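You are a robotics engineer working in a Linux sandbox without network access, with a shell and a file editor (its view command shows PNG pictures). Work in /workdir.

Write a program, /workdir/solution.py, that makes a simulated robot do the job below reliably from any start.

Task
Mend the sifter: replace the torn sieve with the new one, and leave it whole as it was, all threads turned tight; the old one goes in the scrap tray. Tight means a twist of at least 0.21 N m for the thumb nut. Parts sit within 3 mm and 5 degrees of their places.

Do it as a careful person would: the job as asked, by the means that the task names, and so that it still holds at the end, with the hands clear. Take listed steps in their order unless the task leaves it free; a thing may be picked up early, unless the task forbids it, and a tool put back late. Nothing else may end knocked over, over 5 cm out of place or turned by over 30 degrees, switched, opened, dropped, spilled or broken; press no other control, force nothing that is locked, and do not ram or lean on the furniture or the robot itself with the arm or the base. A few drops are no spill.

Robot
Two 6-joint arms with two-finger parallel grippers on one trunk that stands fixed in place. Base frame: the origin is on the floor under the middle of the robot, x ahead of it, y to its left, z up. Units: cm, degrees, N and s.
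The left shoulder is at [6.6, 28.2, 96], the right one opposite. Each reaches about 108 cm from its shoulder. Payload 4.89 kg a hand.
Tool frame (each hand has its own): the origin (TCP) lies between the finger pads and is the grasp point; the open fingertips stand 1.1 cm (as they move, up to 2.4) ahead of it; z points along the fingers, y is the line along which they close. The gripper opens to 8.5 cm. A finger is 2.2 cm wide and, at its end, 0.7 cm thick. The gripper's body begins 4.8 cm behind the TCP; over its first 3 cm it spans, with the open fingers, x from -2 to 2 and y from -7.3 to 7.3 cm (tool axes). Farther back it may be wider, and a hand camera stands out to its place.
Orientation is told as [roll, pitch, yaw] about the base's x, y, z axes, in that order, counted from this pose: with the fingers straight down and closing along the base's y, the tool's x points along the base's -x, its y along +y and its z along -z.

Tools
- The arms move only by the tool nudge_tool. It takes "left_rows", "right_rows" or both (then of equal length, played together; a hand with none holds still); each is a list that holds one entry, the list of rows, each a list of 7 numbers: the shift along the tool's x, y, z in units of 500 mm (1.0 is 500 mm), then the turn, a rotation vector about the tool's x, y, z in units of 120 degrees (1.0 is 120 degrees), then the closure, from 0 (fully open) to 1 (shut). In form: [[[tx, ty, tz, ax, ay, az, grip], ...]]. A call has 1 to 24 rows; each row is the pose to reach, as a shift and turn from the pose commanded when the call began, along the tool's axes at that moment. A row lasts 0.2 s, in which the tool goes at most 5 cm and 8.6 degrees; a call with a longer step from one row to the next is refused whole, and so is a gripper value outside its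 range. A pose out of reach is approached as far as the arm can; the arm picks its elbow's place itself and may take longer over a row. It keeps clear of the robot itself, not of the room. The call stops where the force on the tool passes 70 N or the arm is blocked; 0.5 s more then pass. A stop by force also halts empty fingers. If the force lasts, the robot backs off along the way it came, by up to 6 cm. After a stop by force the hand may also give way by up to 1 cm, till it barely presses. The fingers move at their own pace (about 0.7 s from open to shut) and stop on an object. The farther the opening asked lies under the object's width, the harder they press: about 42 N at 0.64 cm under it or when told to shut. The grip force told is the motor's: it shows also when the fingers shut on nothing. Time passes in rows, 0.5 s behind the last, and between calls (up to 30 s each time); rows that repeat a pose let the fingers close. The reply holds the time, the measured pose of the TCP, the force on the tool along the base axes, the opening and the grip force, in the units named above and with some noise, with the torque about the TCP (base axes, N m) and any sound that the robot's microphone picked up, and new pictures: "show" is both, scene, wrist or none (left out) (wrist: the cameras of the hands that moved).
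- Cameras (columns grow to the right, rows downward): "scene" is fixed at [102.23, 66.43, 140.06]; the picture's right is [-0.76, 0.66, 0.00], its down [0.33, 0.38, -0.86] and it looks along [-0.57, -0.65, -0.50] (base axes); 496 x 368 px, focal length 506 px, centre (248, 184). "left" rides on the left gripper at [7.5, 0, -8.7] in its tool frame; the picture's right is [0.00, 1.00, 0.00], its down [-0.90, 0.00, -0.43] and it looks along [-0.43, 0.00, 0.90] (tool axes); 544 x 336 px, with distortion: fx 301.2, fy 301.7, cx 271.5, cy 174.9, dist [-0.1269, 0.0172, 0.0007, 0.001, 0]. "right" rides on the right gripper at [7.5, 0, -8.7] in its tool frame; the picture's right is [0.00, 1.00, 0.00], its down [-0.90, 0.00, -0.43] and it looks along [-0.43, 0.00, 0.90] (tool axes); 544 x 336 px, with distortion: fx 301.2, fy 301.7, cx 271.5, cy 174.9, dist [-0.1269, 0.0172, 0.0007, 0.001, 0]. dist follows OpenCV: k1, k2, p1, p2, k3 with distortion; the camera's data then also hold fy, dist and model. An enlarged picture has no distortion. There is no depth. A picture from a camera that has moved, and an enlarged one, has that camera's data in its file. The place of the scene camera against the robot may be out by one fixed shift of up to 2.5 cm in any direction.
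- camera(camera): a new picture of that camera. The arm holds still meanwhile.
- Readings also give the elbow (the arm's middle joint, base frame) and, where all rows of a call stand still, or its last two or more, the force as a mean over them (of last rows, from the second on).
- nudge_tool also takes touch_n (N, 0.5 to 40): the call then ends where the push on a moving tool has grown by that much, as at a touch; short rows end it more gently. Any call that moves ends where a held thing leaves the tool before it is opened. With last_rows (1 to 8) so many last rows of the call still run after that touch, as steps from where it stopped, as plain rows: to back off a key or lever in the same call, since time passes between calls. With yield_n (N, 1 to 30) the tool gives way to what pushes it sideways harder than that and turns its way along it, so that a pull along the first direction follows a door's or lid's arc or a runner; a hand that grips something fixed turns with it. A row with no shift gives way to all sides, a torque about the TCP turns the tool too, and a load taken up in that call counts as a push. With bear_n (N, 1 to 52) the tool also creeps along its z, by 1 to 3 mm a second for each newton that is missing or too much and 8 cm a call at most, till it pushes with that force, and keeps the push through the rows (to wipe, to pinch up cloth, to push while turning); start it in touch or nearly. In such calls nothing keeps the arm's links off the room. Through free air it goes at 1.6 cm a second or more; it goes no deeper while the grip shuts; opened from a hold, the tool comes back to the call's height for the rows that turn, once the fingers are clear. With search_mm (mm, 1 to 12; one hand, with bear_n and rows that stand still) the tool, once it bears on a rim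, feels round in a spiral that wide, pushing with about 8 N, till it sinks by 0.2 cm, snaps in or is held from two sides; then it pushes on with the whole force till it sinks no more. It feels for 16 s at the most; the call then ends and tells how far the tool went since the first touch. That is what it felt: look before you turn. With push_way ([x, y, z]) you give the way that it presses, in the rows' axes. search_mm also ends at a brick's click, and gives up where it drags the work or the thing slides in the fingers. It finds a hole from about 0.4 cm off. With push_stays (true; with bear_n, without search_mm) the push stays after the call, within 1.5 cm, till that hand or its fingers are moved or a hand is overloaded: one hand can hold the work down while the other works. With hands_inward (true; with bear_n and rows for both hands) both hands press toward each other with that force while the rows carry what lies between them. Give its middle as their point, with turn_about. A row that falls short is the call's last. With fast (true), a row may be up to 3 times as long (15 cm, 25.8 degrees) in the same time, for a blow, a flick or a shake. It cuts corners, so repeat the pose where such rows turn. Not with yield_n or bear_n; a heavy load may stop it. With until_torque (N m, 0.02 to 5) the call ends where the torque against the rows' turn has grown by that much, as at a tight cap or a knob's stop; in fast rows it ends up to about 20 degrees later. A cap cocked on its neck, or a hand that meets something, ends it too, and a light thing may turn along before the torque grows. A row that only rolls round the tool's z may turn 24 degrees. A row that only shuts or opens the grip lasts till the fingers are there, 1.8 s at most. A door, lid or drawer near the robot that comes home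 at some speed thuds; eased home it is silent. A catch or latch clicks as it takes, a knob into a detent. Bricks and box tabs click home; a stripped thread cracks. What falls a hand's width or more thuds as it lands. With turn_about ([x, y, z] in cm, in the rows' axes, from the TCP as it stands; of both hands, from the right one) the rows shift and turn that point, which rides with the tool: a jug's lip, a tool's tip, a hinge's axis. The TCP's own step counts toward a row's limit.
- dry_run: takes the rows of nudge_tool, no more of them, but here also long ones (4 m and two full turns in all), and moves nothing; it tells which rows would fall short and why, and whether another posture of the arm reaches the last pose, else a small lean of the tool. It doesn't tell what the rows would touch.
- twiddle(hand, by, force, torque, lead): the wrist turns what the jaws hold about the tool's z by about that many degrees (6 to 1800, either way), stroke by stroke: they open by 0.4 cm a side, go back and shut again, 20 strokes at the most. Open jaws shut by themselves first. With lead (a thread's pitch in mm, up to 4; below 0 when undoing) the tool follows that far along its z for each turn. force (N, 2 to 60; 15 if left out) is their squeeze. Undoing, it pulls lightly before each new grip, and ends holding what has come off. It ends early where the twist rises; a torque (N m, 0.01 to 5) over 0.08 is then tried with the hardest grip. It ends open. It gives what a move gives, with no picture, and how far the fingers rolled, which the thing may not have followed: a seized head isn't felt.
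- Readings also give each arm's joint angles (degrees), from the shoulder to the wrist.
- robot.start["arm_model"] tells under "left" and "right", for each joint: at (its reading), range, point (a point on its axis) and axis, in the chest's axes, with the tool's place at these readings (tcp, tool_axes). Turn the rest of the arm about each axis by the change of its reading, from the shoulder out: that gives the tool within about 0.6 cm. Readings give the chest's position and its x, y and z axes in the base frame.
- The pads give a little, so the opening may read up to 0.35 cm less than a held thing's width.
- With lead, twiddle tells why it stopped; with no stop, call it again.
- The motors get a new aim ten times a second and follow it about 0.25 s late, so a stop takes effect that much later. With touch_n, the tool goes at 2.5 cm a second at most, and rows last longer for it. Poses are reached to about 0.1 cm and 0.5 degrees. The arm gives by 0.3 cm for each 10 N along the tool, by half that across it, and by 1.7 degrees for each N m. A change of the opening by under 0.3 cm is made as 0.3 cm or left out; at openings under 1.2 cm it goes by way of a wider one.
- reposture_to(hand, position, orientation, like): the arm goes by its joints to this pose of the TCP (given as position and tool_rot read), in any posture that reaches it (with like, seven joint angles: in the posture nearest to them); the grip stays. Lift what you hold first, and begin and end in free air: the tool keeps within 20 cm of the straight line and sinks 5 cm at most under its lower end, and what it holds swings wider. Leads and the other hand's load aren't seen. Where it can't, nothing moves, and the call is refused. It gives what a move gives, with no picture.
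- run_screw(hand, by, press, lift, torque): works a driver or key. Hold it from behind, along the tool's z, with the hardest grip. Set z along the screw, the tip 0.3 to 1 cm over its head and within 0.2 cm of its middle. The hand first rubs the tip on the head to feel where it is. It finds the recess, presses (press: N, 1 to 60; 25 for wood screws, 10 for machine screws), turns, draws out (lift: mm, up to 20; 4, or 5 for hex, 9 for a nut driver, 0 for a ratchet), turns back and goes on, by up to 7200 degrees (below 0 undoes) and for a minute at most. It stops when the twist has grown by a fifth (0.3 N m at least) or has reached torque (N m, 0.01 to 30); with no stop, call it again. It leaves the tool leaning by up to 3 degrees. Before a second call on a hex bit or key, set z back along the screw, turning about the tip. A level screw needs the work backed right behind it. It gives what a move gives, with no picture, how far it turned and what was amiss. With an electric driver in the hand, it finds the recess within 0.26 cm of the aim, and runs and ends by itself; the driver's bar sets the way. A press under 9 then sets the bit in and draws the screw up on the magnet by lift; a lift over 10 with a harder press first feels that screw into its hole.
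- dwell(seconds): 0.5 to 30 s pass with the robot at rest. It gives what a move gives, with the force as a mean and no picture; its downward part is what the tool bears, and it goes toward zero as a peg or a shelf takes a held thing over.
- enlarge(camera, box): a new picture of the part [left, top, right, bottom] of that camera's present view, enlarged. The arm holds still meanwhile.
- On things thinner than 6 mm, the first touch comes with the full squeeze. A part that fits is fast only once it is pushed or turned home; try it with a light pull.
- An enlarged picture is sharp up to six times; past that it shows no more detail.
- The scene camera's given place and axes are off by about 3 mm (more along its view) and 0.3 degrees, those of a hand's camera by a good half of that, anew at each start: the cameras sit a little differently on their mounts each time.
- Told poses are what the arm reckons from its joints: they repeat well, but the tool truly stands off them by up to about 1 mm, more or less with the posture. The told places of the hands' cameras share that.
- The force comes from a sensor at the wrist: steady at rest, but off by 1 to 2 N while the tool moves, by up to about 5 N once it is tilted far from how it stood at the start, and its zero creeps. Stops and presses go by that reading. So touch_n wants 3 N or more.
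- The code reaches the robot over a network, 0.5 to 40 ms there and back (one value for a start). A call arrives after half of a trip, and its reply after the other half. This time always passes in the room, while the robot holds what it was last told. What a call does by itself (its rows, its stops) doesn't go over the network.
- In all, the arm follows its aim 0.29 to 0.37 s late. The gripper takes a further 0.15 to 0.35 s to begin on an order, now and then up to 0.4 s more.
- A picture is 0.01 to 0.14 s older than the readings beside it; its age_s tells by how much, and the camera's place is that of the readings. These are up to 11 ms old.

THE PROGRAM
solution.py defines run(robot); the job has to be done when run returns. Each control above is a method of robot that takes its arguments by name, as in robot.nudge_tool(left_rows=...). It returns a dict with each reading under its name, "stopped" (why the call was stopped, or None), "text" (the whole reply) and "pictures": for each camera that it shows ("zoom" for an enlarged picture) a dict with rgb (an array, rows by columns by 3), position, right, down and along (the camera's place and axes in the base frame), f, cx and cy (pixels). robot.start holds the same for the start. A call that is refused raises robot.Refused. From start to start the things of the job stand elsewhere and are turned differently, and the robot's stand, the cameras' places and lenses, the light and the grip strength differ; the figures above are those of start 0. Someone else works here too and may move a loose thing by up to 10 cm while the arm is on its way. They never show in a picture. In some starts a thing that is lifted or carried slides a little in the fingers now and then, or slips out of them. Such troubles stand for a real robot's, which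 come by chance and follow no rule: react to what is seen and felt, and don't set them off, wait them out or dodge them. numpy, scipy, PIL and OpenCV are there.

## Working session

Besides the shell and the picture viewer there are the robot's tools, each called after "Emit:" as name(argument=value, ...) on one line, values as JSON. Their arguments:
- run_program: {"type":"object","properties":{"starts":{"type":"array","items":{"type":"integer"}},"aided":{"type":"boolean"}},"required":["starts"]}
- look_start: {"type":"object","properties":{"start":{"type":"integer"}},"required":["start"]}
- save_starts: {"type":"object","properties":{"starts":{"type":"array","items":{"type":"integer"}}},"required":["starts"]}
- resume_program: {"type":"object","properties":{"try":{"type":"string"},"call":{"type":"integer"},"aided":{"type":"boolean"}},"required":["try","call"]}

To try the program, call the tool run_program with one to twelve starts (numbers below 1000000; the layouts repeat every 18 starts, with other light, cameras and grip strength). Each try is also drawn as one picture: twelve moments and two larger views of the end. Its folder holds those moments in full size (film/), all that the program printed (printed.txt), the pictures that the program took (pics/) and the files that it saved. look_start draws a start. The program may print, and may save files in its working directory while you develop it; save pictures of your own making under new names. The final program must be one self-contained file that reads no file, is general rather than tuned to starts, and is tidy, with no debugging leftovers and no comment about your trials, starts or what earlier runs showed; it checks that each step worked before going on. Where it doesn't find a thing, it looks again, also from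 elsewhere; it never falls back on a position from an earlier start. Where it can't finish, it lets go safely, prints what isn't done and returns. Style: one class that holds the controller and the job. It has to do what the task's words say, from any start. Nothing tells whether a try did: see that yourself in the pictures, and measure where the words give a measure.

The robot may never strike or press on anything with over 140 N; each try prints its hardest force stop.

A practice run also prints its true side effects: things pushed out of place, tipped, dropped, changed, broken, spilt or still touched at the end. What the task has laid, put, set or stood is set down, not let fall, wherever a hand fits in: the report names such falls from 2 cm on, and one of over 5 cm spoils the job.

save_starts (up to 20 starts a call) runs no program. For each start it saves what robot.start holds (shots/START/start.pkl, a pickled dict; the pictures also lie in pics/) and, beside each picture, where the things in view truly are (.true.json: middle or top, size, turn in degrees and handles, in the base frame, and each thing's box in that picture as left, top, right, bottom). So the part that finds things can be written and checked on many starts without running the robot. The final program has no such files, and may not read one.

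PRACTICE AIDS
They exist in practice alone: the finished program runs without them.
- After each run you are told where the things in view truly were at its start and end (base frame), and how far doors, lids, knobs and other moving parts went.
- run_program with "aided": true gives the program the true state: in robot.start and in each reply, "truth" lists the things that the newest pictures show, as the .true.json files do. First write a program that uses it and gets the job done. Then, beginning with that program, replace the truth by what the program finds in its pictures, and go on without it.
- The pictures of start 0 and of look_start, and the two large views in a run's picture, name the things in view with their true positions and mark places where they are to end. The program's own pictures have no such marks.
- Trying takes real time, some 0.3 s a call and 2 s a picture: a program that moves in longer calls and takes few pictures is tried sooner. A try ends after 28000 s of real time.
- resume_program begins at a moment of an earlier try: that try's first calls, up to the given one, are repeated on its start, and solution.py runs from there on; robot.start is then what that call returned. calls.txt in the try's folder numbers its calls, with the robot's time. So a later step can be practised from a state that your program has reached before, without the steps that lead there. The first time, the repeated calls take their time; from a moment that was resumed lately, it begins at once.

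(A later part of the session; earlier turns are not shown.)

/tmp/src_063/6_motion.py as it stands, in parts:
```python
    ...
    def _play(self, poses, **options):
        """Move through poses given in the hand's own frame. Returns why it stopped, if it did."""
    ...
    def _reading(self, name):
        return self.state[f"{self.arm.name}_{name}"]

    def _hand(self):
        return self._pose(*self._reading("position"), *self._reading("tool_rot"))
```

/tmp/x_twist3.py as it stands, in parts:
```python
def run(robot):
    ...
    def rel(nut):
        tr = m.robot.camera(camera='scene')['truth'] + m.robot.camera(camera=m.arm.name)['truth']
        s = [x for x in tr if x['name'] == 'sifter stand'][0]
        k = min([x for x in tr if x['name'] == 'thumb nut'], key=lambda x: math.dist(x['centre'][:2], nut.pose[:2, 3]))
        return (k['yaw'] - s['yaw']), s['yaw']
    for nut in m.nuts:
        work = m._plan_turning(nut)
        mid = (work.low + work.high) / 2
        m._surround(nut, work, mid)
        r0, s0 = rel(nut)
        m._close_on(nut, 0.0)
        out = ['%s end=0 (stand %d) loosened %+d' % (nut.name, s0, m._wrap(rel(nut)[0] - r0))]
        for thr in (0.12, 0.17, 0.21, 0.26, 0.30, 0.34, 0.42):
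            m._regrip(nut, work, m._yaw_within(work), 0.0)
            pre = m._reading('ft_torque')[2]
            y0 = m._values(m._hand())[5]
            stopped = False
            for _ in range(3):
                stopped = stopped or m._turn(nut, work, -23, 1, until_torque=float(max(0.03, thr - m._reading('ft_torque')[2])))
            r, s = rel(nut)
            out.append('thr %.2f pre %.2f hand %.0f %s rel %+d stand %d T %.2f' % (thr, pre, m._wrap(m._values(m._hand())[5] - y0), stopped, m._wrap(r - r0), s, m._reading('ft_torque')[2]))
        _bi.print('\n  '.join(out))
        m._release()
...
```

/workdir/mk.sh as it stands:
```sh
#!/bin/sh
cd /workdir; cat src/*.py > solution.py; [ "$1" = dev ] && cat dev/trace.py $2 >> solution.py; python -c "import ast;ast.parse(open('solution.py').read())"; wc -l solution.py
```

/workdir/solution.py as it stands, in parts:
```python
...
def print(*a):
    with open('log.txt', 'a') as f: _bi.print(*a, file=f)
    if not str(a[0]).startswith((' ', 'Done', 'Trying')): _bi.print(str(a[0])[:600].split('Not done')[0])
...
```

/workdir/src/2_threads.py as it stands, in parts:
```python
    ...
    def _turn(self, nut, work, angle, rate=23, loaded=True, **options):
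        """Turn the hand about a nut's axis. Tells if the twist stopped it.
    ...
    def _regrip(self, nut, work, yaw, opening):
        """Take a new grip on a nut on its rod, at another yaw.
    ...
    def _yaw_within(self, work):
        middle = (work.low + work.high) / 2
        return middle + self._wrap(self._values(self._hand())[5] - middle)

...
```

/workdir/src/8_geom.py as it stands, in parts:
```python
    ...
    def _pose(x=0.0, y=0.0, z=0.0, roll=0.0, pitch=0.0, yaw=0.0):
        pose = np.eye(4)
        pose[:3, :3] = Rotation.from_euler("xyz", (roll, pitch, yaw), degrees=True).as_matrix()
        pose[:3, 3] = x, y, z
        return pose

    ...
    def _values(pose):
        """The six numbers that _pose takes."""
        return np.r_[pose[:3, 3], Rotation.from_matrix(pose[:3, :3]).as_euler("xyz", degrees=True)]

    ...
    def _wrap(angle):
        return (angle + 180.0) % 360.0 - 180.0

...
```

```bash
cd /workdir && python - <<'E'
s=open('/tmp/x_twist3.py').read()
a=s.index("        for thr in")
b=s.index("        _bi.print")
new='''        def rec(tag):
            r, s = rel(nut)
            out.append('%s hand %.1f rel %+d stand %d T %.2f' % (tag, m._wrap(m._values(m._hand())[5] - y0), m._wrap(r - r0), s, m._reading('ft_torque')[2]))
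        m._regrip(nut, work, m._yaw_within(work), 0.0)
        y0 = m._values(m._hand())[5]
        rec('closed')
        for k in range(4):
            m._play([m._pose(yaw=-0.6)] * 3); rec('cw')
        m._regrip(nut, work, m._yaw_within(work), 0.0)
        y0 = m._values(m._hand())[5]
        rec('closed')
        m._turn(nut, work, -19, 2, until_torque=0.3); rec('stop'); out.append(m.state['text'][:300])
        m._play([np.eye(4)] * 3); rec('hold')
'''
open('/tmp/x_sign.py','w').write(s[:a]+new+s[b:])
E
./mk.sh dev /tmp/x_sign.py
```

```text
1604 solution.py
```

Emit:
resume_program(try="075_start9010", call=544, aided=true)

```text
start 9010: the program ran to its end; ended at 1033 s after 104 calls; force stops 0; side effects: none; picture: runs/077_start9010/film.png
truly, at the start (base frame, cm): sifter stand middle [68.3, 19.0, 86.0], turned -4.0 degrees; sieve pan middle [68.3, 19.0, 79.7], turned -4.0 degrees; blue sieve middle [68.3, 19.0, 82.9], turned -4.0 degrees; new sieve middle [58.0, 35.9, 77.9], turned -125.0 degrees; red sieve middle [68.3, 19.0, 89.3], turned -4.0 degrees; sieve lid middle [68.3, 19.0, 92.2], turned -4.0 degrees; clamp bar middle [68.3, 19.0, 94.4], turned -4.0 degrees; thumb nut middle [60.3, 19.6, 95.9], turned -4.0 degrees; thumb nut middle [76.3, 18.4, 95.9], turned -4.0 degrees; torn sieve middle [68.3, 19.0, 86.1], turned -4.0 degrees; scrap tray top [83.4, -1.4, 76.4], turned -45.0 degrees
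truly, at the end (base frame, cm): sifter stand middle [68.4, 19.3, 86.0], turned -3.0 degrees; sieve pan middle [68.3, 19.2, 79.7], turned -3.0 degrees; blue sieve middle [68.3, 19.2, 82.9], turned -3.0 degrees; new sieve middle [68.3, 19.3, 86.1], turned -123.0 degrees; red sieve middle [68.3, 19.3, 89.3], turned -3.0 degrees; sieve lid middle [68.4, 19.3, 92.2], turned -4.0 degrees; clamp bar middle [68.4, 19.3, 94.4], turned -4.0 degrees; thumb nut middle [60.4, 19.8, 95.9], turned 75.0 degrees; thumb nut middle [76.4, 18.8, 95.9], turned 77.0 degrees; torn sieve middle [83.2, -1.3, 78.3], turned -34.0 degrees; scrap tray top [83.4, -1.4, 76.4], turned -45.0 degrees; scrap tray middle [83.4, -1.4, 77.5], turned -45.0 degrees; oval steel dish middle [99.2, 19.3, 76.8], turned 53.0 degrees; dropper bottle middle [112.8, 17.3, 77.2], turned 126.0 degrees; incense stick middle [105.4, 47.7, 85.4], turned 45.0 degrees
first nut end=0 (stand -3) loosened +0
  closed hand 0.0 rel +0 stand -3 T 0.03
  cw hand -0.2 rel +0 stand -3 T 0.33
  cw hand -0.8 rel +0 stand -3 T 0.24
  cw hand -1.4 rel +0 stand -3 T 0.39
  cw hand -2.1 rel -1 stand -3 T 0.34
  closed hand 0.0 rel -1 stand -3 T -0.11
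  stop hand -2.0 rel -1 stand -3 T -0.37
  time: 998.0
left_position: [60.37, 19.78, 97.89]
left_tool_rot: [0.0, 0.0, -13.0]
left_contact_force: [0.0, 0.3, -0.1]
left_ft_torque: [-0.01, -0.03, -0.37]
left_grip_width: 3.0
left_grip_force: 37.2
left_joint angles: [9.0, 14.9, 0.0, 97.5, 112.5, 90.0, -3.9]
left_elbow: [16.69, 39.6, 137.1]
right_
  hold hand -1.3 rel -1 stand -3 T -0.16
second nut end=0 (stand -3) loosened +0
  closed hand 0.0 rel +0 stand -3 T 0.09
  cw hand -0.1 rel +0 stand -3 T 0.23
  cw hand -0.8 rel +0 stand -3 T 0.33
  cw hand -1.4 rel +0 stand -3 T 0.14
  cw hand -2.0 rel +1 stand -4 T 0.20
  closed hand 0.0 rel +0 stand -3 T 0.08
  stop hand -0.9 rel +0 stand -3 T -0.34
  time: 1027.5
left_position: [76.4, 18.82, 97.97]
left_tool_rot: [-0.4, 0.3, -10.4]
left_contact_force: [-0.1, -0.3, -0.4]
left_ft_torque: [0.03, -0.02, -0.34]
left_grip_width: 3.0
left_grip_force: 38.1
left_joint angles: [7.7, 35.5, 0.0, 66.8, 102.0, 89.6, -2.7]
left_elbow: [30.38, 38.0, 130.59]
rig
  hold hand -0.4 rel +0 stand -3 T -0.12
```

```bash
cd /workdir && ./mk.sh && awk 'length>100' solution.py; python -m pyflakes solution.py 2>&1 | head; python - <<'E'
import re
s=open('solution.py').read()
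for n in re.findall(r'def (\w+)',s):
    if len(re.findall(r'\b'+n+r'\b',s))<2: print('unused',n)
for n in set(re.findall(r'\b[A-Z][A-Z_]{2,}\b',s)):
    if len(re.findall(r'\b'+n+r'\b',s))<2: print('once',n)
print(re.findall(r'open\(|pickle|truth|trial',s))
E
cp solution.py /tmp/solution_078.py; rm -rf /tmp/src_078; cp -r src /tmp/src_078
```

```text
1468 solution.py
python3.13: No module named pyflakes
unused __init__
once TCP
once MORPH_CLOSE
once INTER_LINEAR
[]
```

Emit:
run_program(starts=[9012,9013,9014,9015,9016,9017,9018,9019,9020,9021,9022,9023])

```text
start 9012: the program ran to its end; ended at 1094 s after 589 calls; force stops 0; side effects: none; picture: runs/078_start9012/film.png
truly, at the start (base frame, cm): sifter stand middle [75.9, 15.8, 86.0], turned -59.0 degrees; sieve pan middle [75.9, 15.8, 79.7], turned -59.0 degrees; blue sieve middle [75.9, 15.8, 82.9], turned -59.0 degrees; new sieve middle [63.8, 34.9, 77.9], turned -14.0 degrees; red sieve middle [75.9, 15.8, 89.3], turned -59.0 degrees; sieve lid middle [75.9, 15.8, 92.2], turned -59.0 degrees; clamp bar middle [75.9, 15.8, 94.4], turned -59.0 degrees; thumb nut middle [71.7, 22.7, 95.9], turned -59.0 degrees; thumb nut middle [80.0, 9.0, 95.9], turned -59.0 degrees; torn sieve middle [75.9, 15.8, 86.1], turned -59.0 degrees; scrap tray top [94.0, -12.0, 76.4], turned -45.0 degrees
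truly, at the end (base frame, cm): sifter stand middle [75.8, 16.0, 86.0], turned -60.0 degrees; sieve pan middle [75.7, 16.0, 79.7], turned -60.0 degrees; blue sieve middle [75.7, 16.1, 82.9], turned -60.0 degrees; new sieve middle [75.7, 16.1, 86.1], turned -74.0 degrees; red sieve middle [75.7, 16.1, 89.3], turned -60.0 degrees; sieve lid middle [75.7, 16.1, 92.2], turned -60.0 degrees; clamp bar middle [75.8, 16.0, 94.4], turned -60.0 degrees; thumb nut middle [71.8, 22.9, 95.9], turned 163.0 degrees; thumb nut middle [79.8, 9.0, 95.9], turned 26.0 degrees; torn sieve middle [93.8, -12.0, 78.3], turned -95.0 degrees
Done: find the sifter, the new sieve and the tray
Done: unscrew the first nut
Done: unscrew the second nut
Trying again to take off the clamp bar: the clamp bar has slipped out of the fingers
Done: take off the clamp bar
Done: take off the lid
Done: take off the upper sieve
Done: put the torn sieve in the tray
Done: put on the new sieve
Done: put on the upper sieve
Done: put on the lid
Done: put on the clamp bar
Trying again to screw on the first nut: the fingers have missed the first nut
Done: screw on the first nut
Done: screw on the second nut
Done: retighten the first nut
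Done: retighten the second nut

start 9013: the program ran to its end; ended at 975 s after 560 calls; force stops 0; side effects: none; picture: runs/078_start9013/film.png
truly, at the start (base frame, cm): sifter stand middle [69.8, -0.8, 86.0], turned -80.0 degrees; sieve pan middle [69.8, -0.8, 79.7], turned -80.0 degrees; blue sieve middle [69.8, -0.8, 82.9], turned -80.0 degrees; new sieve middle [54.5, 25.2, 77.9], turned 78.0 degrees; red sieve middle [69.8, -0.8, 89.3], turned -80.0 degrees; sieve lid middle [69.8, -0.8, 92.2], turned -80.0 degrees; clamp bar middle [69.8, -0.8, 94.4], turned -80.0 degrees; thumb nut middle [68.3, 7.0, 95.9], turned -80.0 degrees; thumb nut middle [71.2, -8.7, 95.9], turned -80.0 degrees; torn sieve middle [69.8, -0.8, 86.1], turned -80.0 degrees; scrap tray top [90.5, -15.6, 76.4], turned -45.0 degrees
truly, at the end (base frame, cm): sifter stand middle [69.8, -0.9, 86.0], turned -80.0 degrees; sieve pan middle [69.9, -0.9, 79.7], turned -80.0 degrees; blue sieve middle [69.9, -0.9, 82.9], turned -80.0 degrees; new sieve middle [69.9, -0.9, 86.1], turned -5.0 degrees; red sieve middle [69.9, -0.9, 89.3], turned -80.0 degrees; sieve lid middle [69.9, -0.9, 92.2], turned -80.0 degrees; clamp bar middle [69.7, -0.9, 94.4], turned -80.0 degrees; thumb nut middle [68.4, 7.0, 95.9], turned -4.0 degrees; thumb nut middle [71.1, -8.8, 95.9], turned -4.0 degrees; torn sieve middle [90.4, -15.6, 78.3], turned 16.0 degrees
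Done: find the sifter, the new sieve and the tray
Done: unscrew the first nut
Done: unscrew the second nut
Done: take off the clamp bar
Done: take off the lid
Done: take off the upper sieve
Done: put the torn sieve in the tray
Done: put on the new sieve
Done: put on the upper sieve
Done: put on the lid
Done: put on the clamp bar
Done: screw on the first nut
Done: screw on the second nut
Done: retighten the first nut
Done: retighten the second nut

start 9014: the program ran to its end; ended at 1031 s after 567 calls; force stops 0; side effects: none; picture: runs/078_start9014/film.png
truly, at the start (base frame, cm): sifter stand middle [77.5, 10.8, 86.0], turned -86.0 degrees; sieve pan middle [77.5, 10.8, 79.7], turned -86.0 degrees; blue sieve middle [77.5, 10.8, 82.9], turned -86.0 degrees; new sieve middle [63.2, 28.4, 77.9], turned 38.0 degrees; red sieve middle [77.5, 10.8, 89.3], turned -86.0 degrees; sieve lid middle [77.5, 10.8, 92.2], turned -86.0 degrees; clamp bar middle [77.5, 10.8, 94.4], turned -86.0 degrees; thumb nut middle [77.1, 18.8, 95.9], turned -86.0 degrees; thumb nut middle [78.0, 2.8, 95.9], turned -86.0 degrees; torn sieve middle [77.5, 10.8, 86.1], turned -86.0 degrees; scrap tray top [87.0, -12.0, 76.4], turned -45.0 degrees
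truly, at the end (base frame, cm): sifter stand middle [77.6, 10.6, 86.0], turned -88.0 degrees; sieve pan middle [77.5, 10.6, 79.7], turned -88.0 degrees; blue sieve middle [77.5, 10.6, 82.9], turned -88.0 degrees; new sieve middle [77.5, 10.6, 86.1], turned 47.0 degrees; red sieve middle [77.5, 10.6, 89.3], turned -88.0 degrees; sieve lid middle [77.5, 10.6, 92.2], turned -87.0 degrees; clamp bar middle [77.5, 10.6, 94.4], turned -88.0 degrees; thumb nut middle [77.2, 18.6, 95.9], turned -9.0 degrees; thumb nut middle [77.9, 2.6, 95.9], turned -11.0 degrees; torn sieve middle [86.9, -12.2, 78.3], turned -124.0 degrees; scrap tray top [87.0, -12.0, 76.4], turned -45.0 degrees
Done: find the sifter, the new sieve and the tray
Done: unscrew the first nut
Done: unscrew the second nut
Done: take off the clamp bar
Done: take off the lid
Done: take off the upper sieve
Done: put the torn sieve in the tray
Done: put on the new sieve
Done: put on the upper sieve
Done: put on the lid
Done: put on the clamp bar
Done: screw on the first nut
Done: screw on the second nut
Done: retighten the first nut
Done: retighten the second nut

start 9015: the program ran to its end; ended at 1016 s after 587 calls; force stops 0; side effects: none; picture: runs/078_start9015/film.png
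truly, at the start (base frame, cm): sifter stand middle [72.0, 5.2, 86.0], turned -81.0 degrees; sieve pan middle [72.0, 5.2, 79.7], turned -81.0 degrees; blue sieve middle [72.0, 5.2, 82.9], turned -81.0 degrees; new sieve middle [57.8, 24.4, 77.9], turned 155.0 degrees; red sieve middle [72.0, 5.2, 89.3], turned -81.0 degrees; sieve lid middle [72.0, 5.2, 92.2], turned -81.0 degrees; clamp bar middle [72.0, 5.2, 94.4], turned -81.0 degrees; thumb nut middle [70.7, 13.1, 95.9], turned -81.0 degrees; thumb nut middle [73.3, -2.7, 95.9], turned -81.0 degrees; torn sieve middle [72.0, 5.2, 86.1], turned -81.0 degrees; scrap tray top [94.0, -12.0, 76.4], turned -45.0 degrees
truly, at the end (base frame, cm): sifter stand middle [72.0, 5.4, 86.0], turned -82.0 degrees; sieve pan middle [71.9, 5.4, 79.7], turned -82.0 degrees; blue sieve middle [71.9, 5.5, 82.9], turned -83.0 degrees; new sieve middle [71.9, 5.5, 86.1], turned 67.0 degrees; red sieve middle [71.9, 5.5, 89.3], turned -83.0 degrees; sieve lid middle [71.9, 5.5, 92.2], turned -82.0 degrees; clamp bar middle [72.1, 5.4, 94.4], turned -82.0 degrees; thumb nut middle [70.9, 13.3, 95.9], turned 173.0 degrees; thumb nut middle [73.1, -2.5, 95.9], turned 2.0 degrees; torn sieve middle [93.8, -12.0, 78.3], turned -55.0 degrees; scrap tray top [94.0, -12.0, 76.4], turned -45.0 degrees
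Done: find the sifter, the new sieve and the tray
Done: unscrew the first nut
Done: unscrew the second nut
Done: take off the clamp bar
Done: take off the lid
Done: take off the upper sieve
Done: put the torn sieve in the tray
Done: put on the new sieve
Done: put on the upper sieve
Done: put on the lid
Trying again to put on the clamp bar: the clamp bar does not go home
Done: put on the clamp bar
Done: screw on the first nut
Done: screw on the second nut
Done: retighten the first nut
Done: retighten the second nut

start 9016: the program ran to its end; ended at 1818 s after 928 calls; force stops 0; side effects: none; picture: runs/078_start9016/film.png
truly, at the start (base frame, cm): sifter stand middle [64.6, 2.9, 86.0], turned -18.0 degrees; sieve pan middle [64.6, 2.9, 79.7], turned -18.0 degrees; blue sieve middle [64.6, 2.9, 82.9], turned -18.0 degrees; new sieve middle [56.8, 32.6, 77.9], turned -139.0 degrees; red sieve middle [64.6, 2.9, 89.3], turned -18.0 degrees; sieve lid middle [64.6, 2.9, 92.2], turned -18.0 degrees; clamp bar middle [64.6, 2.9, 94.4], turned -18.0 degrees; thumb nut middle [57.0, 5.3, 95.9], turned -18.0 degrees; thumb nut middle [72.2, 0.5, 95.9], turned -18.0 degrees; torn sieve middle [64.6, 2.9, 86.1], turned -18.0 degrees; scrap tray top [83.4, -8.5, 76.4], turned -45.0 degrees
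truly, at the end (base frame, cm): sifter stand middle [64.4, 3.1, 86.0], turned -17.0 degrees; sieve pan middle [64.5, 3.1, 79.7], turned -17.0 degrees; blue sieve middle [64.5, 3.1, 82.9], turned -17.0 degrees; new sieve middle [64.5, 3.1, 86.1], turned -152.0 degrees; red sieve middle [64.5, 3.1, 89.3], turned -17.0 degrees; sieve lid middle [64.5, 3.2, 92.2], turned -17.0 degrees; clamp bar middle [64.4, 3.1, 94.4], turned -17.0 degrees; thumb nut middle [56.8, 5.4, 95.9], turned 59.0 degrees; thumb nut middle [72.1, 0.7, 95.9], turned 1.0 degrees; torn sieve middle [83.3, -8.4, 78.3], turned -5.0 degrees; scrap tray top [83.4, -8.5, 76.4], turned -45.0 degrees
Done: find the sifter, the new sieve and the tray
Done: unscrew the first nut
Done: unscrew the second nut
Done: take off the clamp bar
Done: take off the lid
Done: take off the upper sieve
Done: put the torn sieve in the tray
Done: put on the new sieve
Done: put on the upper sieve
Done: put on the lid
Trying again to put on the clamp bar: the clamp bar has slipped out of the fingers
Done: put on the clamp bar
Done: screw on the first nut
Trying again to screw on the second nut: the second nut has slipped out of the fingers
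Trying again to screw on the second nut: the second nut is not where it was seen
Trying again to screw on the second nut: the second nut is not where it was seen
Trying again to screw on the second nut: the second nut is not where it was seen
Trying again to screw on the second nut: no grip suits the second nut and its spot
Trying again to screw on the second nut: the second nut had to be turned over
Done: screw on the second nut
Done: retighten the first nut
Done: retighten the second nut

start 9017: the program ran to its end; ended at 1322 s after 709 calls; force stops 0; side effects: none; picture: runs/078_start9017/film.png
truly, at the start (base frame, cm): sifter stand middle [79.7, 4.4, 86.0], turned -51.0 degrees; sieve pan middle [79.7, 4.4, 79.7], turned -51.0 degrees; blue sieve middle [79.7, 4.4, 82.9], turned -51.0 degrees; new sieve middle [82.7, 24.7, 77.9], turned 7.0 degrees; red sieve middle [79.7, 4.4, 89.3], turned -51.0 degrees; sieve lid middle [79.7, 4.4, 92.2], turned -51.0 degrees; clamp bar middle [79.7, 4.4, 94.4], turned -51.0 degrees; thumb nut middle [74.6, 10.6, 95.9], turned -51.0 degrees; thumb nut middle [84.7, -1.8, 95.9], turned -51.0 degrees; torn sieve middle [79.7, 4.4, 86.1], turned -51.0 degrees; scrap tray top [101.1, -12.0, 76.4], turned -45.0 degrees
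truly, at the end (base frame, cm): sifter stand middle [80.2, 3.5, 86.0], turned -46.0 degrees; sieve pan middle [80.2, 3.4, 79.7], turned -46.0 degrees; blue sieve middle [80.3, 3.4, 82.9], turned -46.0 degrees; new sieve middle [80.3, 3.4, 86.1], turned -46.0 degrees; red sieve middle [80.3, 3.4, 89.3], turned -46.0 degrees; sieve lid middle [80.3, 3.4, 92.2], turned -45.0 degrees; clamp bar middle [80.1, 3.5, 94.4], turned -45.0 degrees; thumb nut middle [74.6, 9.2, 95.9], turned 40.0 degrees; thumb nut middle [85.8, -2.2, 95.9], turned 44.0 degrees; torn sieve middle [100.9, -11.9, 78.3], turned -25.0 degrees; scrap tray top [101.1, -12.0, 76.4], turned -45.0 degrees
Done: find the sifter, the new sieve and the tray
Done: unscrew the first nut
Done: unscrew the second nut
Done: take off the clamp bar
Done: take off the lid
Done: take off the upper sieve
Done: put the torn sieve in the tray
Trying again to put on the new sieve: the new sieve is not where it was
Done: put on the new sieve
Done: put on the upper sieve
Done: put on the lid
Done: put on the clamp bar
Done: screw on the first nut
Done: screw on the second nut
Done: retighten the first nut
Done: retighten the second nut

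start 9018: the program ran to its end; ended at 960 s after 549 calls; force stops 0; side effects: none; picture: runs/078_start9018/film.png
truly, at the start (base frame, cm): sifter stand middle [55.7, 17.3, 86.0], turned -62.0 degrees; sieve pan middle [55.7, 17.3, 79.7], turned -62.0 degrees; blue sieve middle [55.7, 17.3, 82.9], turned -62.0 degrees; new sieve middle [36.6, 32.4, 77.9], turned -114.0 degrees; red sieve middle [55.7, 17.3, 89.3], turned -62.0 degrees; sieve lid middle [55.7, 17.3, 92.2], turned -62.0 degrees; clamp bar middle [55.7, 17.3, 94.4], turned -62.0 degrees; thumb nut middle [51.8, 24.4, 95.9], turned -62.0 degrees; thumb nut middle [59.5, 10.3, 95.9], turned -62.0 degrees; torn sieve middle [55.7, 17.3, 86.1], turned -62.0 degrees; scrap tray top [79.9, -5.0, 76.4], turned -45.0 degrees
truly, at the end (base frame, cm): sifter stand middle [55.9, 17.5, 86.0], turned -61.0 degrees; sieve pan middle [55.9, 17.6, 79.7], turned -61.0 degrees; blue sieve middle [55.9, 17.6, 82.9], turned -61.0 degrees; new sieve middle [55.9, 17.6, 86.1], turned 179.0 degrees; red sieve middle [55.9, 17.6, 89.3], turned -61.0 degrees; sieve lid middle [56.0, 17.6, 92.2], turned -61.0 degrees; clamp bar middle [55.9, 17.5, 94.4], turned -61.0 degrees; thumb nut middle [52.0, 24.5, 95.9], turned 20.0 degrees; thumb nut middle [59.7, 10.5, 95.9], turned 23.0 degrees; torn sieve middle [79.6, -5.2, 78.3], turned -16.0 degrees; scrap tray top [79.9, -5.0, 76.4], turned -45.0 degrees
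Done: find the sifter, the new sieve and the tray
Done: unscrew the first nut
Done: unscrew the second nut
Done: take off the clamp bar
Done: take off the lid
Done: take off the upper sieve
Done: put the torn sieve in the tray
Done: put on the new sieve
Done: put on the upper sieve
Done: put on the lid
Done: put on the clamp bar
Done: screw on the first nut
Done: screw on the second nut
Done: retighten the first nut
Done: retighten the second nut

start 9019: the program ran to its end; ended at 997 s after 586 calls; force stops 0; side effects: none; picture: runs/078_start9019/film.png
truly, at the start (base frame, cm): sifter stand middle [83.1, 21.3, 86.0], turned -122.0 degrees; sieve pan middle [83.1, 21.3, 79.7], turned -122.0 degrees; blue sieve middle [83.1, 21.3, 82.9], turned -122.0 degrees; new sieve middle [60.6, 24.7, 77.9], turned 167.0 degrees; red sieve middle [83.1, 21.3, 89.3], turned -122.0 degrees; sieve lid middle [83.1, 21.3, 92.2], turned -122.0 degrees; clamp bar middle [83.1, 21.3, 94.4], turned -122.0 degrees; thumb nut middle [87.4, 28.1, 95.9], turned -122.0 degrees; thumb nut middle [78.8, 14.6, 95.9], turned -122.0 degrees; torn sieve middle [83.1, 21.3, 86.1], turned -122.0 degrees; scrap tray top [94.0, -12.0, 76.4], turned -45.0 degrees
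truly, at the end (base frame, cm): sifter stand middle [83.1, 21.3, 86.0], turned -122.0 degrees; sieve pan middle [83.0, 21.4, 79.7], turned -123.0 degrees; blue sieve middle [83.0, 21.3, 82.9], turned -123.0 degrees; new sieve middle [83.0, 21.3, 86.1], turned -138.0 degrees; red sieve middle [83.0, 21.3, 89.3], turned -123.0 degrees; sieve lid middle [83.0, 21.3, 92.2], turned -123.0 degrees; clamp bar middle [83.0, 21.3, 94.4], turned -123.0 degrees; thumb nut middle [87.4, 28.1, 95.9], turned -47.0 degrees; thumb nut middle [78.8, 14.6, 95.9], turned -46.0 degrees; torn sieve middle [93.8, -11.9, 78.3], turned -95.0 degrees
Done: find the sifter, the new sieve and the tray
Done: unscrew the first nut
Done: unscrew the second nut
Done: take off the clamp bar
Done: take off the lid
Done: take off the upper sieve
Done: put the torn sieve in the tray
Done: put on the new sieve
Done: put on the upper sieve
Done: put on the lid
Done: put on the clamp bar
Done: screw on the first nut
Done: screw on the second nut
Done: retighten the first nut
Done: retighten the second nut

start 9020: the program ran to its end; ended at 1037 s after 585 calls; force stops 0; side effects: none; picture: runs/078_start9020/film.png
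truly, at the start (base frame, cm): sifter stand middle [66.5, 19.6, 86.0], turned -53.0 degrees; sieve pan middle [66.5, 19.6, 79.7], turned -53.0 degrees; blue sieve middle [66.5, 19.6, 82.9], turned -53.0 degrees; new sieve middle [50.2, 37.3, 77.9], turned 60.0 degrees; red sieve middle [66.5, 19.6, 89.3], turned -53.0 degrees; sieve lid middle [66.5, 19.6, 92.2], turned -53.0 degrees; clamp bar middle [66.5, 19.6, 94.4], turned -53.0 degrees; thumb nut middle [61.7, 26.0, 95.9], turned -53.0 degrees; thumb nut middle [71.4, 13.3, 95.9], turned -53.0 degrees; torn sieve middle [66.5, 19.6, 86.1], turned -53.0 degrees; scrap tray top [87.0, -5.0, 76.4], turned -45.0 degrees
truly, at the end (base frame, cm): sifter stand middle [66.2, 19.5, 86.0], turned -53.0 degrees; sieve pan middle [66.1, 19.4, 79.7], turned -53.0 degrees; blue sieve middle [66.1, 19.4, 82.9], turned -53.0 degrees; new sieve middle [66.1, 19.4, 86.1], turned 7.0 degrees; red sieve middle [66.1, 19.4, 89.3], turned -53.0 degrees; sieve lid middle [66.1, 19.4, 92.2], turned -53.0 degrees; clamp bar middle [66.2, 19.6, 94.4], turned -53.0 degrees; thumb nut middle [61.4, 25.9, 95.9], turned -178.0 degrees; thumb nut middle [71.0, 13.1, 95.9], turned 29.0 degrees; torn sieve middle [86.7, -4.9, 78.3], turned -95.0 degrees
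Done: find the sifter, the new sieve and the tray
Done: unscrew the first nut
Done: unscrew the second nut
Done: take off the clamp bar
Done: take off the lid
Done: take off the upper sieve
Done: put the torn sieve in the tray
Done: put on the new sieve
Done: put on the upper sieve
Done: put on the lid
Trying again to put on the clamp bar: the clamp bar does not go home
Trying again to put on the clamp bar: the clamp bar does not go home
Done: put on the clamp bar
Trying again to screw on the first nut: the fingers have missed the first nut
Done: screw on the first nut
Done: screw on the second nut
Done: retighten the first nut
Done: retighten the second nut

start 9021: the program ran to its end; ended at 985 s after 563 calls; force stops 0; side effects: none; picture: runs/078_start9021/film.png
truly, at the start (base frame, cm): sifter stand middle [56.5, 10.3, 86.0], turned -14.0 degrees; sieve pan middle [56.5, 10.3, 79.7], turned -14.0 degrees; blue sieve middle [56.5, 10.3, 82.9], turned -14.0 degrees; new sieve middle [68.1, 35.9, 77.9], turned -71.0 degrees; red sieve middle [56.5, 10.3, 89.3], turned -14.0 degrees; sieve lid middle [56.5, 10.3, 92.2], turned -14.0 degrees; clamp bar middle [56.5, 10.3, 94.4], turned -14.0 degrees; thumb nut middle [48.7, 12.2, 95.9], turned -14.0 degrees; thumb nut middle [64.3, 8.4, 95.9], turned -14.0 degrees; torn sieve middle [56.5, 10.3, 86.1], turned -14.0 degrees; scrap tray top [79.9, -5.0, 76.4], turned -45.0 degrees
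truly, at the end (base frame, cm): sifter stand middle [56.5, 10.2, 86.0], turned -14.0 degrees; sieve pan middle [56.4, 10.1, 79.7], turned -13.0 degrees; blue sieve middle [56.4, 10.1, 82.9], turned -13.0 degrees; new sieve middle [56.4, 10.1, 86.1], turned -88.0 degrees; red sieve middle [56.4, 10.1, 89.3], turned -13.0 degrees; sieve lid middle [56.4, 10.1, 92.2], turned -14.0 degrees; clamp bar middle [56.5, 10.2, 94.4], turned -14.0 degrees; thumb nut middle [48.7, 12.1, 95.9], turned 63.0 degrees; thumb nut middle [64.3, 8.3, 95.9], turned 67.0 degrees; torn sieve middle [79.8, -5.1, 78.3], turned -24.0 degrees; scrap tray top [79.9, -5.0, 76.4], turned -45.0 degrees
Done: find the sifter, the new sieve and the tray
Done: unscrew the first nut
Done: unscrew the second nut
Done: take off the clamp bar
Done: take off the lid
Done: take off the upper sieve
Done: put the torn sieve in the tray
Trying again to put on the new sieve: the new sieve does not go home
Done: put on the new sieve
Done: put on the upper sieve
Done: put on the lid
Done: put on the clamp bar
Done: screw on the first nut
Done: screw on the second nut
Done: retighten the first nut
Done: retighten the second nut

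start 9022: the program ran to its end; ended at 1040 s after 569 calls; force stops 0; side effects: none; picture: runs/078_start9022/film.png
truly, at the start (base frame, cm): sifter stand middle [61.1, 11.4, 86.0], turned -112.0 degrees; sieve pan middle [61.1, 11.4, 79.7], turned -112.0 degrees; blue sieve middle [61.1, 11.4, 82.9], turned -112.0 degrees; new sieve middle [40.4, 22.3, 77.9], turned -3.0 degrees; red sieve middle [61.1, 11.4, 89.3], turned -112.0 degrees; sieve lid middle [61.1, 11.4, 92.2], turned -112.0 degrees; clamp bar middle [61.1, 11.4, 94.4], turned -112.0 degrees; thumb nut middle [64.1, 18.8, 95.9], turned -112.0 degrees; thumb nut middle [58.2, 3.9, 95.9], turned -112.0 degrees; torn sieve middle [61.1, 11.4, 86.1], turned -112.0 degrees; scrap tray top [79.9, -12.0, 76.4], turned -45.0 degrees
truly, at the end (base frame, cm): sifter stand middle [61.2, 11.8, 86.0], turned -114.0 degrees; sieve pan middle [61.3, 11.8, 79.7], turned -115.0 degrees; blue sieve middle [61.3, 11.8, 82.9], turned -115.0 degrees; new sieve middle [61.3, 11.8, 86.1], turned 65.0 degrees; red sieve middle [61.3, 11.8, 89.3], turned -115.0 degrees; sieve lid middle [61.4, 11.9, 92.2], turned -113.0 degrees; clamp bar middle [61.3, 11.8, 94.4], turned -114.0 degrees; thumb nut middle [64.5, 19.1, 95.9], turned 108.0 degrees; thumb nut middle [58.0, 4.5, 95.9], turned 76.0 degrees; torn sieve middle [80.0, -11.8, 78.3], turned -175.0 degrees; scrap tray top [79.9, -12.0, 76.4], turned -45.0 degrees
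Done: find the sifter, the new sieve and the tray
Done: unscrew the first nut
Done: unscrew the second nut
Done: take off the clamp bar
Done: take off the lid
Done: take off the upper sieve
Done: put the torn sieve in the tray
Done: put on the new sieve
Done: put on the upper sieve
Done: put on the lid
Done: put on the clamp bar
Done: screw on the first nut
Trying again to screw on the second nut: the fingers have missed the second nut
Done: screw on the second nut
Done: retighten the first nut
Done: retighten the second nut

start 9023: the program ran to its end; ended at 974 s after 565 calls; force stops 0; side effects: none; picture: runs/078_start9023/film.png
truly, at the start (base frame, cm): sifter stand middle [65.0, 9.4, 86.0], turned -31.0 degrees; sieve pan middle [65.0, 9.4, 79.7], turned -31.0 degrees; blue sieve middle [65.0, 9.4, 82.9], turned -31.0 degrees; new sieve middle [49.8, 29.5, 77.9], turned -17.0 degrees; red sieve middle [65.0, 9.4, 89.3], turned -31.0 degrees; sieve lid middle [65.0, 9.4, 92.2], turned -31.0 degrees; clamp bar middle [65.0, 9.4, 94.4], turned -31.0 degrees; thumb nut middle [58.1, 13.5, 95.9], turned -31.0 degrees; thumb nut middle [71.9, 5.3, 95.9], turned -31.0 degrees; torn sieve middle [65.0, 9.4, 86.1], turned -31.0 degrees; scrap tray top [87.0, -4.9, 76.4], turned -45.0 degrees
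truly, at the end (base frame, cm): sifter stand middle [65.0, 9.5, 86.0], turned -30.0 degrees; sieve pan middle [65.1, 9.5, 79.7], turned -30.0 degrees; blue sieve middle [65.1, 9.5, 82.9], turned -30.0 degrees; new sieve middle [65.1, 9.5, 86.1], turned -46.0 degrees; red sieve middle [65.1, 9.5, 89.3], turned -31.0 degrees; sieve lid middle [65.1, 9.5, 92.2], turned -31.0 degrees; clamp bar middle [65.0, 9.4, 94.4], turned -30.0 degrees; thumb nut middle [58.1, 13.6, 95.9], turned 50.0 degrees; thumb nut middle [71.9, 5.5, 95.9], turned 49.0 degrees; torn sieve middle [86.7, -5.0, 78.3], turned 25.0 degrees
Done: find the sifter, the new sieve and the tray
Done: unscrew the first nut
Done: unscrew the second nut
Done: take off the clamp bar
Done: take off the lid
Done: take off the upper sieve
Done: put the torn sieve in the tray
Done: put on the new sieve
Done: put on the upper sieve
Done: put on the lid
Done: put on the clamp bar
Done: screw on the first nut
Done: screw on the second nut
Done: retighten the first nut
Done: retighten the second nut
```

```bash
cd /workdir && ./mk.sh dev
```

```text
1561 solution.py
```

Emit:
run_program(starts=[9012,9020,9022,9017], aided=true)

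```text
start 9012: the program ran to its end; ended at 995 s after 565 calls; force stops 0; side effects: none; picture: runs/079_start9012/film.png
truly, at the start (base frame, cm): sifter stand middle [75.9, 15.8, 86.0], turned -59.0 degrees; sieve pan middle [75.9, 15.8, 79.7], turned -59.0 degrees; blue sieve middle [75.9, 15.8, 82.9], turned -59.0 degrees; new sieve middle [63.8, 34.9, 77.9], turned -14.0 degrees; red sieve middle [75.9, 15.8, 89.3], turned -59.0 degrees; sieve lid middle [75.9, 15.8, 92.2], turned -59.0 degrees; clamp bar middle [75.9, 15.8, 94.4], turned -59.0 degrees; thumb nut middle [71.7, 22.7, 95.9], turned -59.0 degrees; thumb nut middle [80.0, 9.0, 95.9], turned -59.0 degrees; torn sieve middle [75.9, 15.8, 86.1], turned -59.0 degrees; scrap tray top [94.0, -12.0, 76.4], turned -45.0 degrees
truly, at the end (base frame, cm): sifter stand middle [75.7, 15.9, 86.0], turned -59.0 degrees; sieve pan middle [75.7, 16.0, 79.7], turned -59.0 degrees; blue sieve middle [75.7, 16.0, 82.9], turned -59.0 degrees; new sieve middle [75.7, 16.0, 86.1], turned -74.0 degrees; red sieve middle [75.7, 16.0, 89.3], turned -60.0 degrees; sieve lid middle [75.8, 16.0, 92.2], turned -59.0 degrees; clamp bar middle [75.7, 15.8, 94.4], turned -59.0 degrees; thumb nut middle [71.6, 22.7, 95.9], turned 21.0 degrees; thumb nut middle [79.8, 9.0, 95.9], turned 18.0 degrees; torn sieve middle [94.2, -11.7, 78.3], turned -96.0 degrees; scrap tray top [94.0, -12.0, 76.4], turned -45.0 degrees

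start 9020: the program ran to its end; ended at 938 s after 549 calls; force stops 0; side effects: none; picture: runs/079_start9020/film.png
truly, at the start (base frame, cm): sifter stand middle [66.5, 19.6, 86.0], turned -53.0 degrees; sieve pan middle [66.5, 19.6, 79.7], turned -53.0 degrees; blue sieve middle [66.5, 19.6, 82.9], turned -53.0 degrees; new sieve middle [50.2, 37.3, 77.9], turned 60.0 degrees; red sieve middle [66.5, 19.6, 89.3], turned -53.0 degrees; sieve lid middle [66.5, 19.6, 92.2], turned -53.0 degrees; clamp bar middle [66.5, 19.6, 94.4], turned -53.0 degrees; thumb nut middle [61.7, 26.0, 95.9], turned -53.0 degrees; thumb nut middle [71.4, 13.3, 95.9], turned -53.0 degrees; torn sieve middle [66.5, 19.6, 86.1], turned -53.0 degrees; scrap tray top [87.0, -5.0, 76.4], turned -45.0 degrees
truly, at the end (base frame, cm): sifter stand middle [66.3, 19.5, 86.0], turned -53.0 degrees; sieve pan middle [66.2, 19.4, 79.7], turned -53.0 degrees; blue sieve middle [66.2, 19.4, 82.9], turned -53.0 degrees; new sieve middle [66.2, 19.4, 86.1], turned 7.0 degrees; red sieve middle [66.2, 19.4, 89.3], turned -53.0 degrees; sieve lid middle [66.2, 19.4, 92.2], turned -52.0 degrees; clamp bar middle [66.2, 19.5, 94.5], turned -52.0 degrees; thumb nut middle [61.4, 25.8, 96.0], turned 51.0 degrees; thumb nut middle [71.2, 13.1, 96.0], turned 49.0 degrees; torn sieve middle [86.7, -5.0, 78.3], turned -96.0 degrees

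start 9022: the program ran to its end; ended at 961 s after 548 calls; force stops 0; side effects: none; picture: runs/079_start9022/film.png
truly, at the start (base frame, cm): sifter stand middle [61.1, 11.4, 86.0], turned -112.0 degrees; sieve pan middle [61.1, 11.4, 79.7], turned -112.0 degrees; blue sieve middle [61.1, 11.4, 82.9], turned -112.0 degrees; new sieve middle [40.4, 22.3, 77.9], turned -3.0 degrees; red sieve middle [61.1, 11.4, 89.3], turned -112.0 degrees; sieve lid middle [61.1, 11.4, 92.2], turned -112.0 degrees; clamp bar middle [61.1, 11.4, 94.4], turned -112.0 degrees; thumb nut middle [64.1, 18.8, 95.9], turned -112.0 degrees; thumb nut middle [58.2, 3.9, 95.9], turned -112.0 degrees; torn sieve middle [61.1, 11.4, 86.1], turned -112.0 degrees; scrap tray top [79.9, -12.0, 76.4], turned -45.0 degrees
truly, at the end (base frame, cm): sifter stand middle [61.2, 11.4, 86.0], turned -112.0 degrees; sieve pan middle [61.3, 11.5, 79.7], turned -112.0 degrees; blue sieve middle [61.3, 11.5, 82.9], turned -112.0 degrees; new sieve middle [61.3, 11.5, 86.1], turned 68.0 degrees; red sieve middle [61.3, 11.5, 89.3], turned -112.0 degrees; sieve lid middle [61.3, 11.5, 92.2], turned -112.0 degrees; clamp bar middle [61.2, 11.4, 94.4], turned -113.0 degrees; thumb nut middle [64.3, 18.8, 95.9], turned 126.0 degrees; thumb nut middle [58.2, 4.0, 95.9], turned -30.0 degrees; torn sieve middle [79.8, -11.7, 78.3], turned -175.0 degrees; scrap tray top [79.9, -12.0, 76.4], turned -45.0 degrees

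start 9017: the program ran to its end; ended at 1470 s after 785 calls; force stops 0; side effects: none; picture: runs/079_start9017/film.png
truly, at the start (base frame, cm): sifter stand middle [79.7, 4.4, 86.0], turned -51.0 degrees; sieve pan middle [79.7, 4.4, 79.7], turned -51.0 degrees; blue sieve middle [79.7, 4.4, 82.9], turned -51.0 degrees; new sieve middle [82.7, 24.7, 77.9], turned 7.0 degrees; red sieve middle [79.7, 4.4, 89.3], turned -51.0 degrees; sieve lid middle [79.7, 4.4, 92.2], turned -51.0 degrees; clamp bar middle [79.7, 4.4, 94.4], turned -51.0 degrees; thumb nut middle [74.6, 10.6, 95.9], turned -51.0 degrees; thumb nut middle [84.7, -1.8, 95.9], turned -51.0 degrees; torn sieve middle [79.7, 4.4, 86.1], turned -51.0 degrees; scrap tray top [101.1, -12.0, 76.4], turned -45.0 degrees
truly, at the end (base frame, cm): sifter stand middle [80.1, 3.4, 86.0], turned -47.0 degrees; sieve pan middle [80.1, 3.3, 79.7], turned -47.0 degrees; blue sieve middle [80.1, 3.3, 82.9], turned -47.0 degrees; new sieve middle [80.1, 3.3, 86.1], turned -47.0 degrees; red sieve middle [80.1, 3.3, 89.3], turned -47.0 degrees; sieve lid middle [80.1, 3.2, 92.2], turned -48.0 degrees; clamp bar middle [80.0, 3.4, 94.4], turned -47.0 degrees; thumb nut middle [74.7, 9.2, 95.9], turned 30.0 degrees; thumb nut middle [85.5, -2.5, 95.9], turned 42.0 degrees; torn sieve middle [100.9, -11.8, 78.3], turned -25.0 degrees; scrap tray top [101.1, -12.0, 76.4], turned -45.0 degrees
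```

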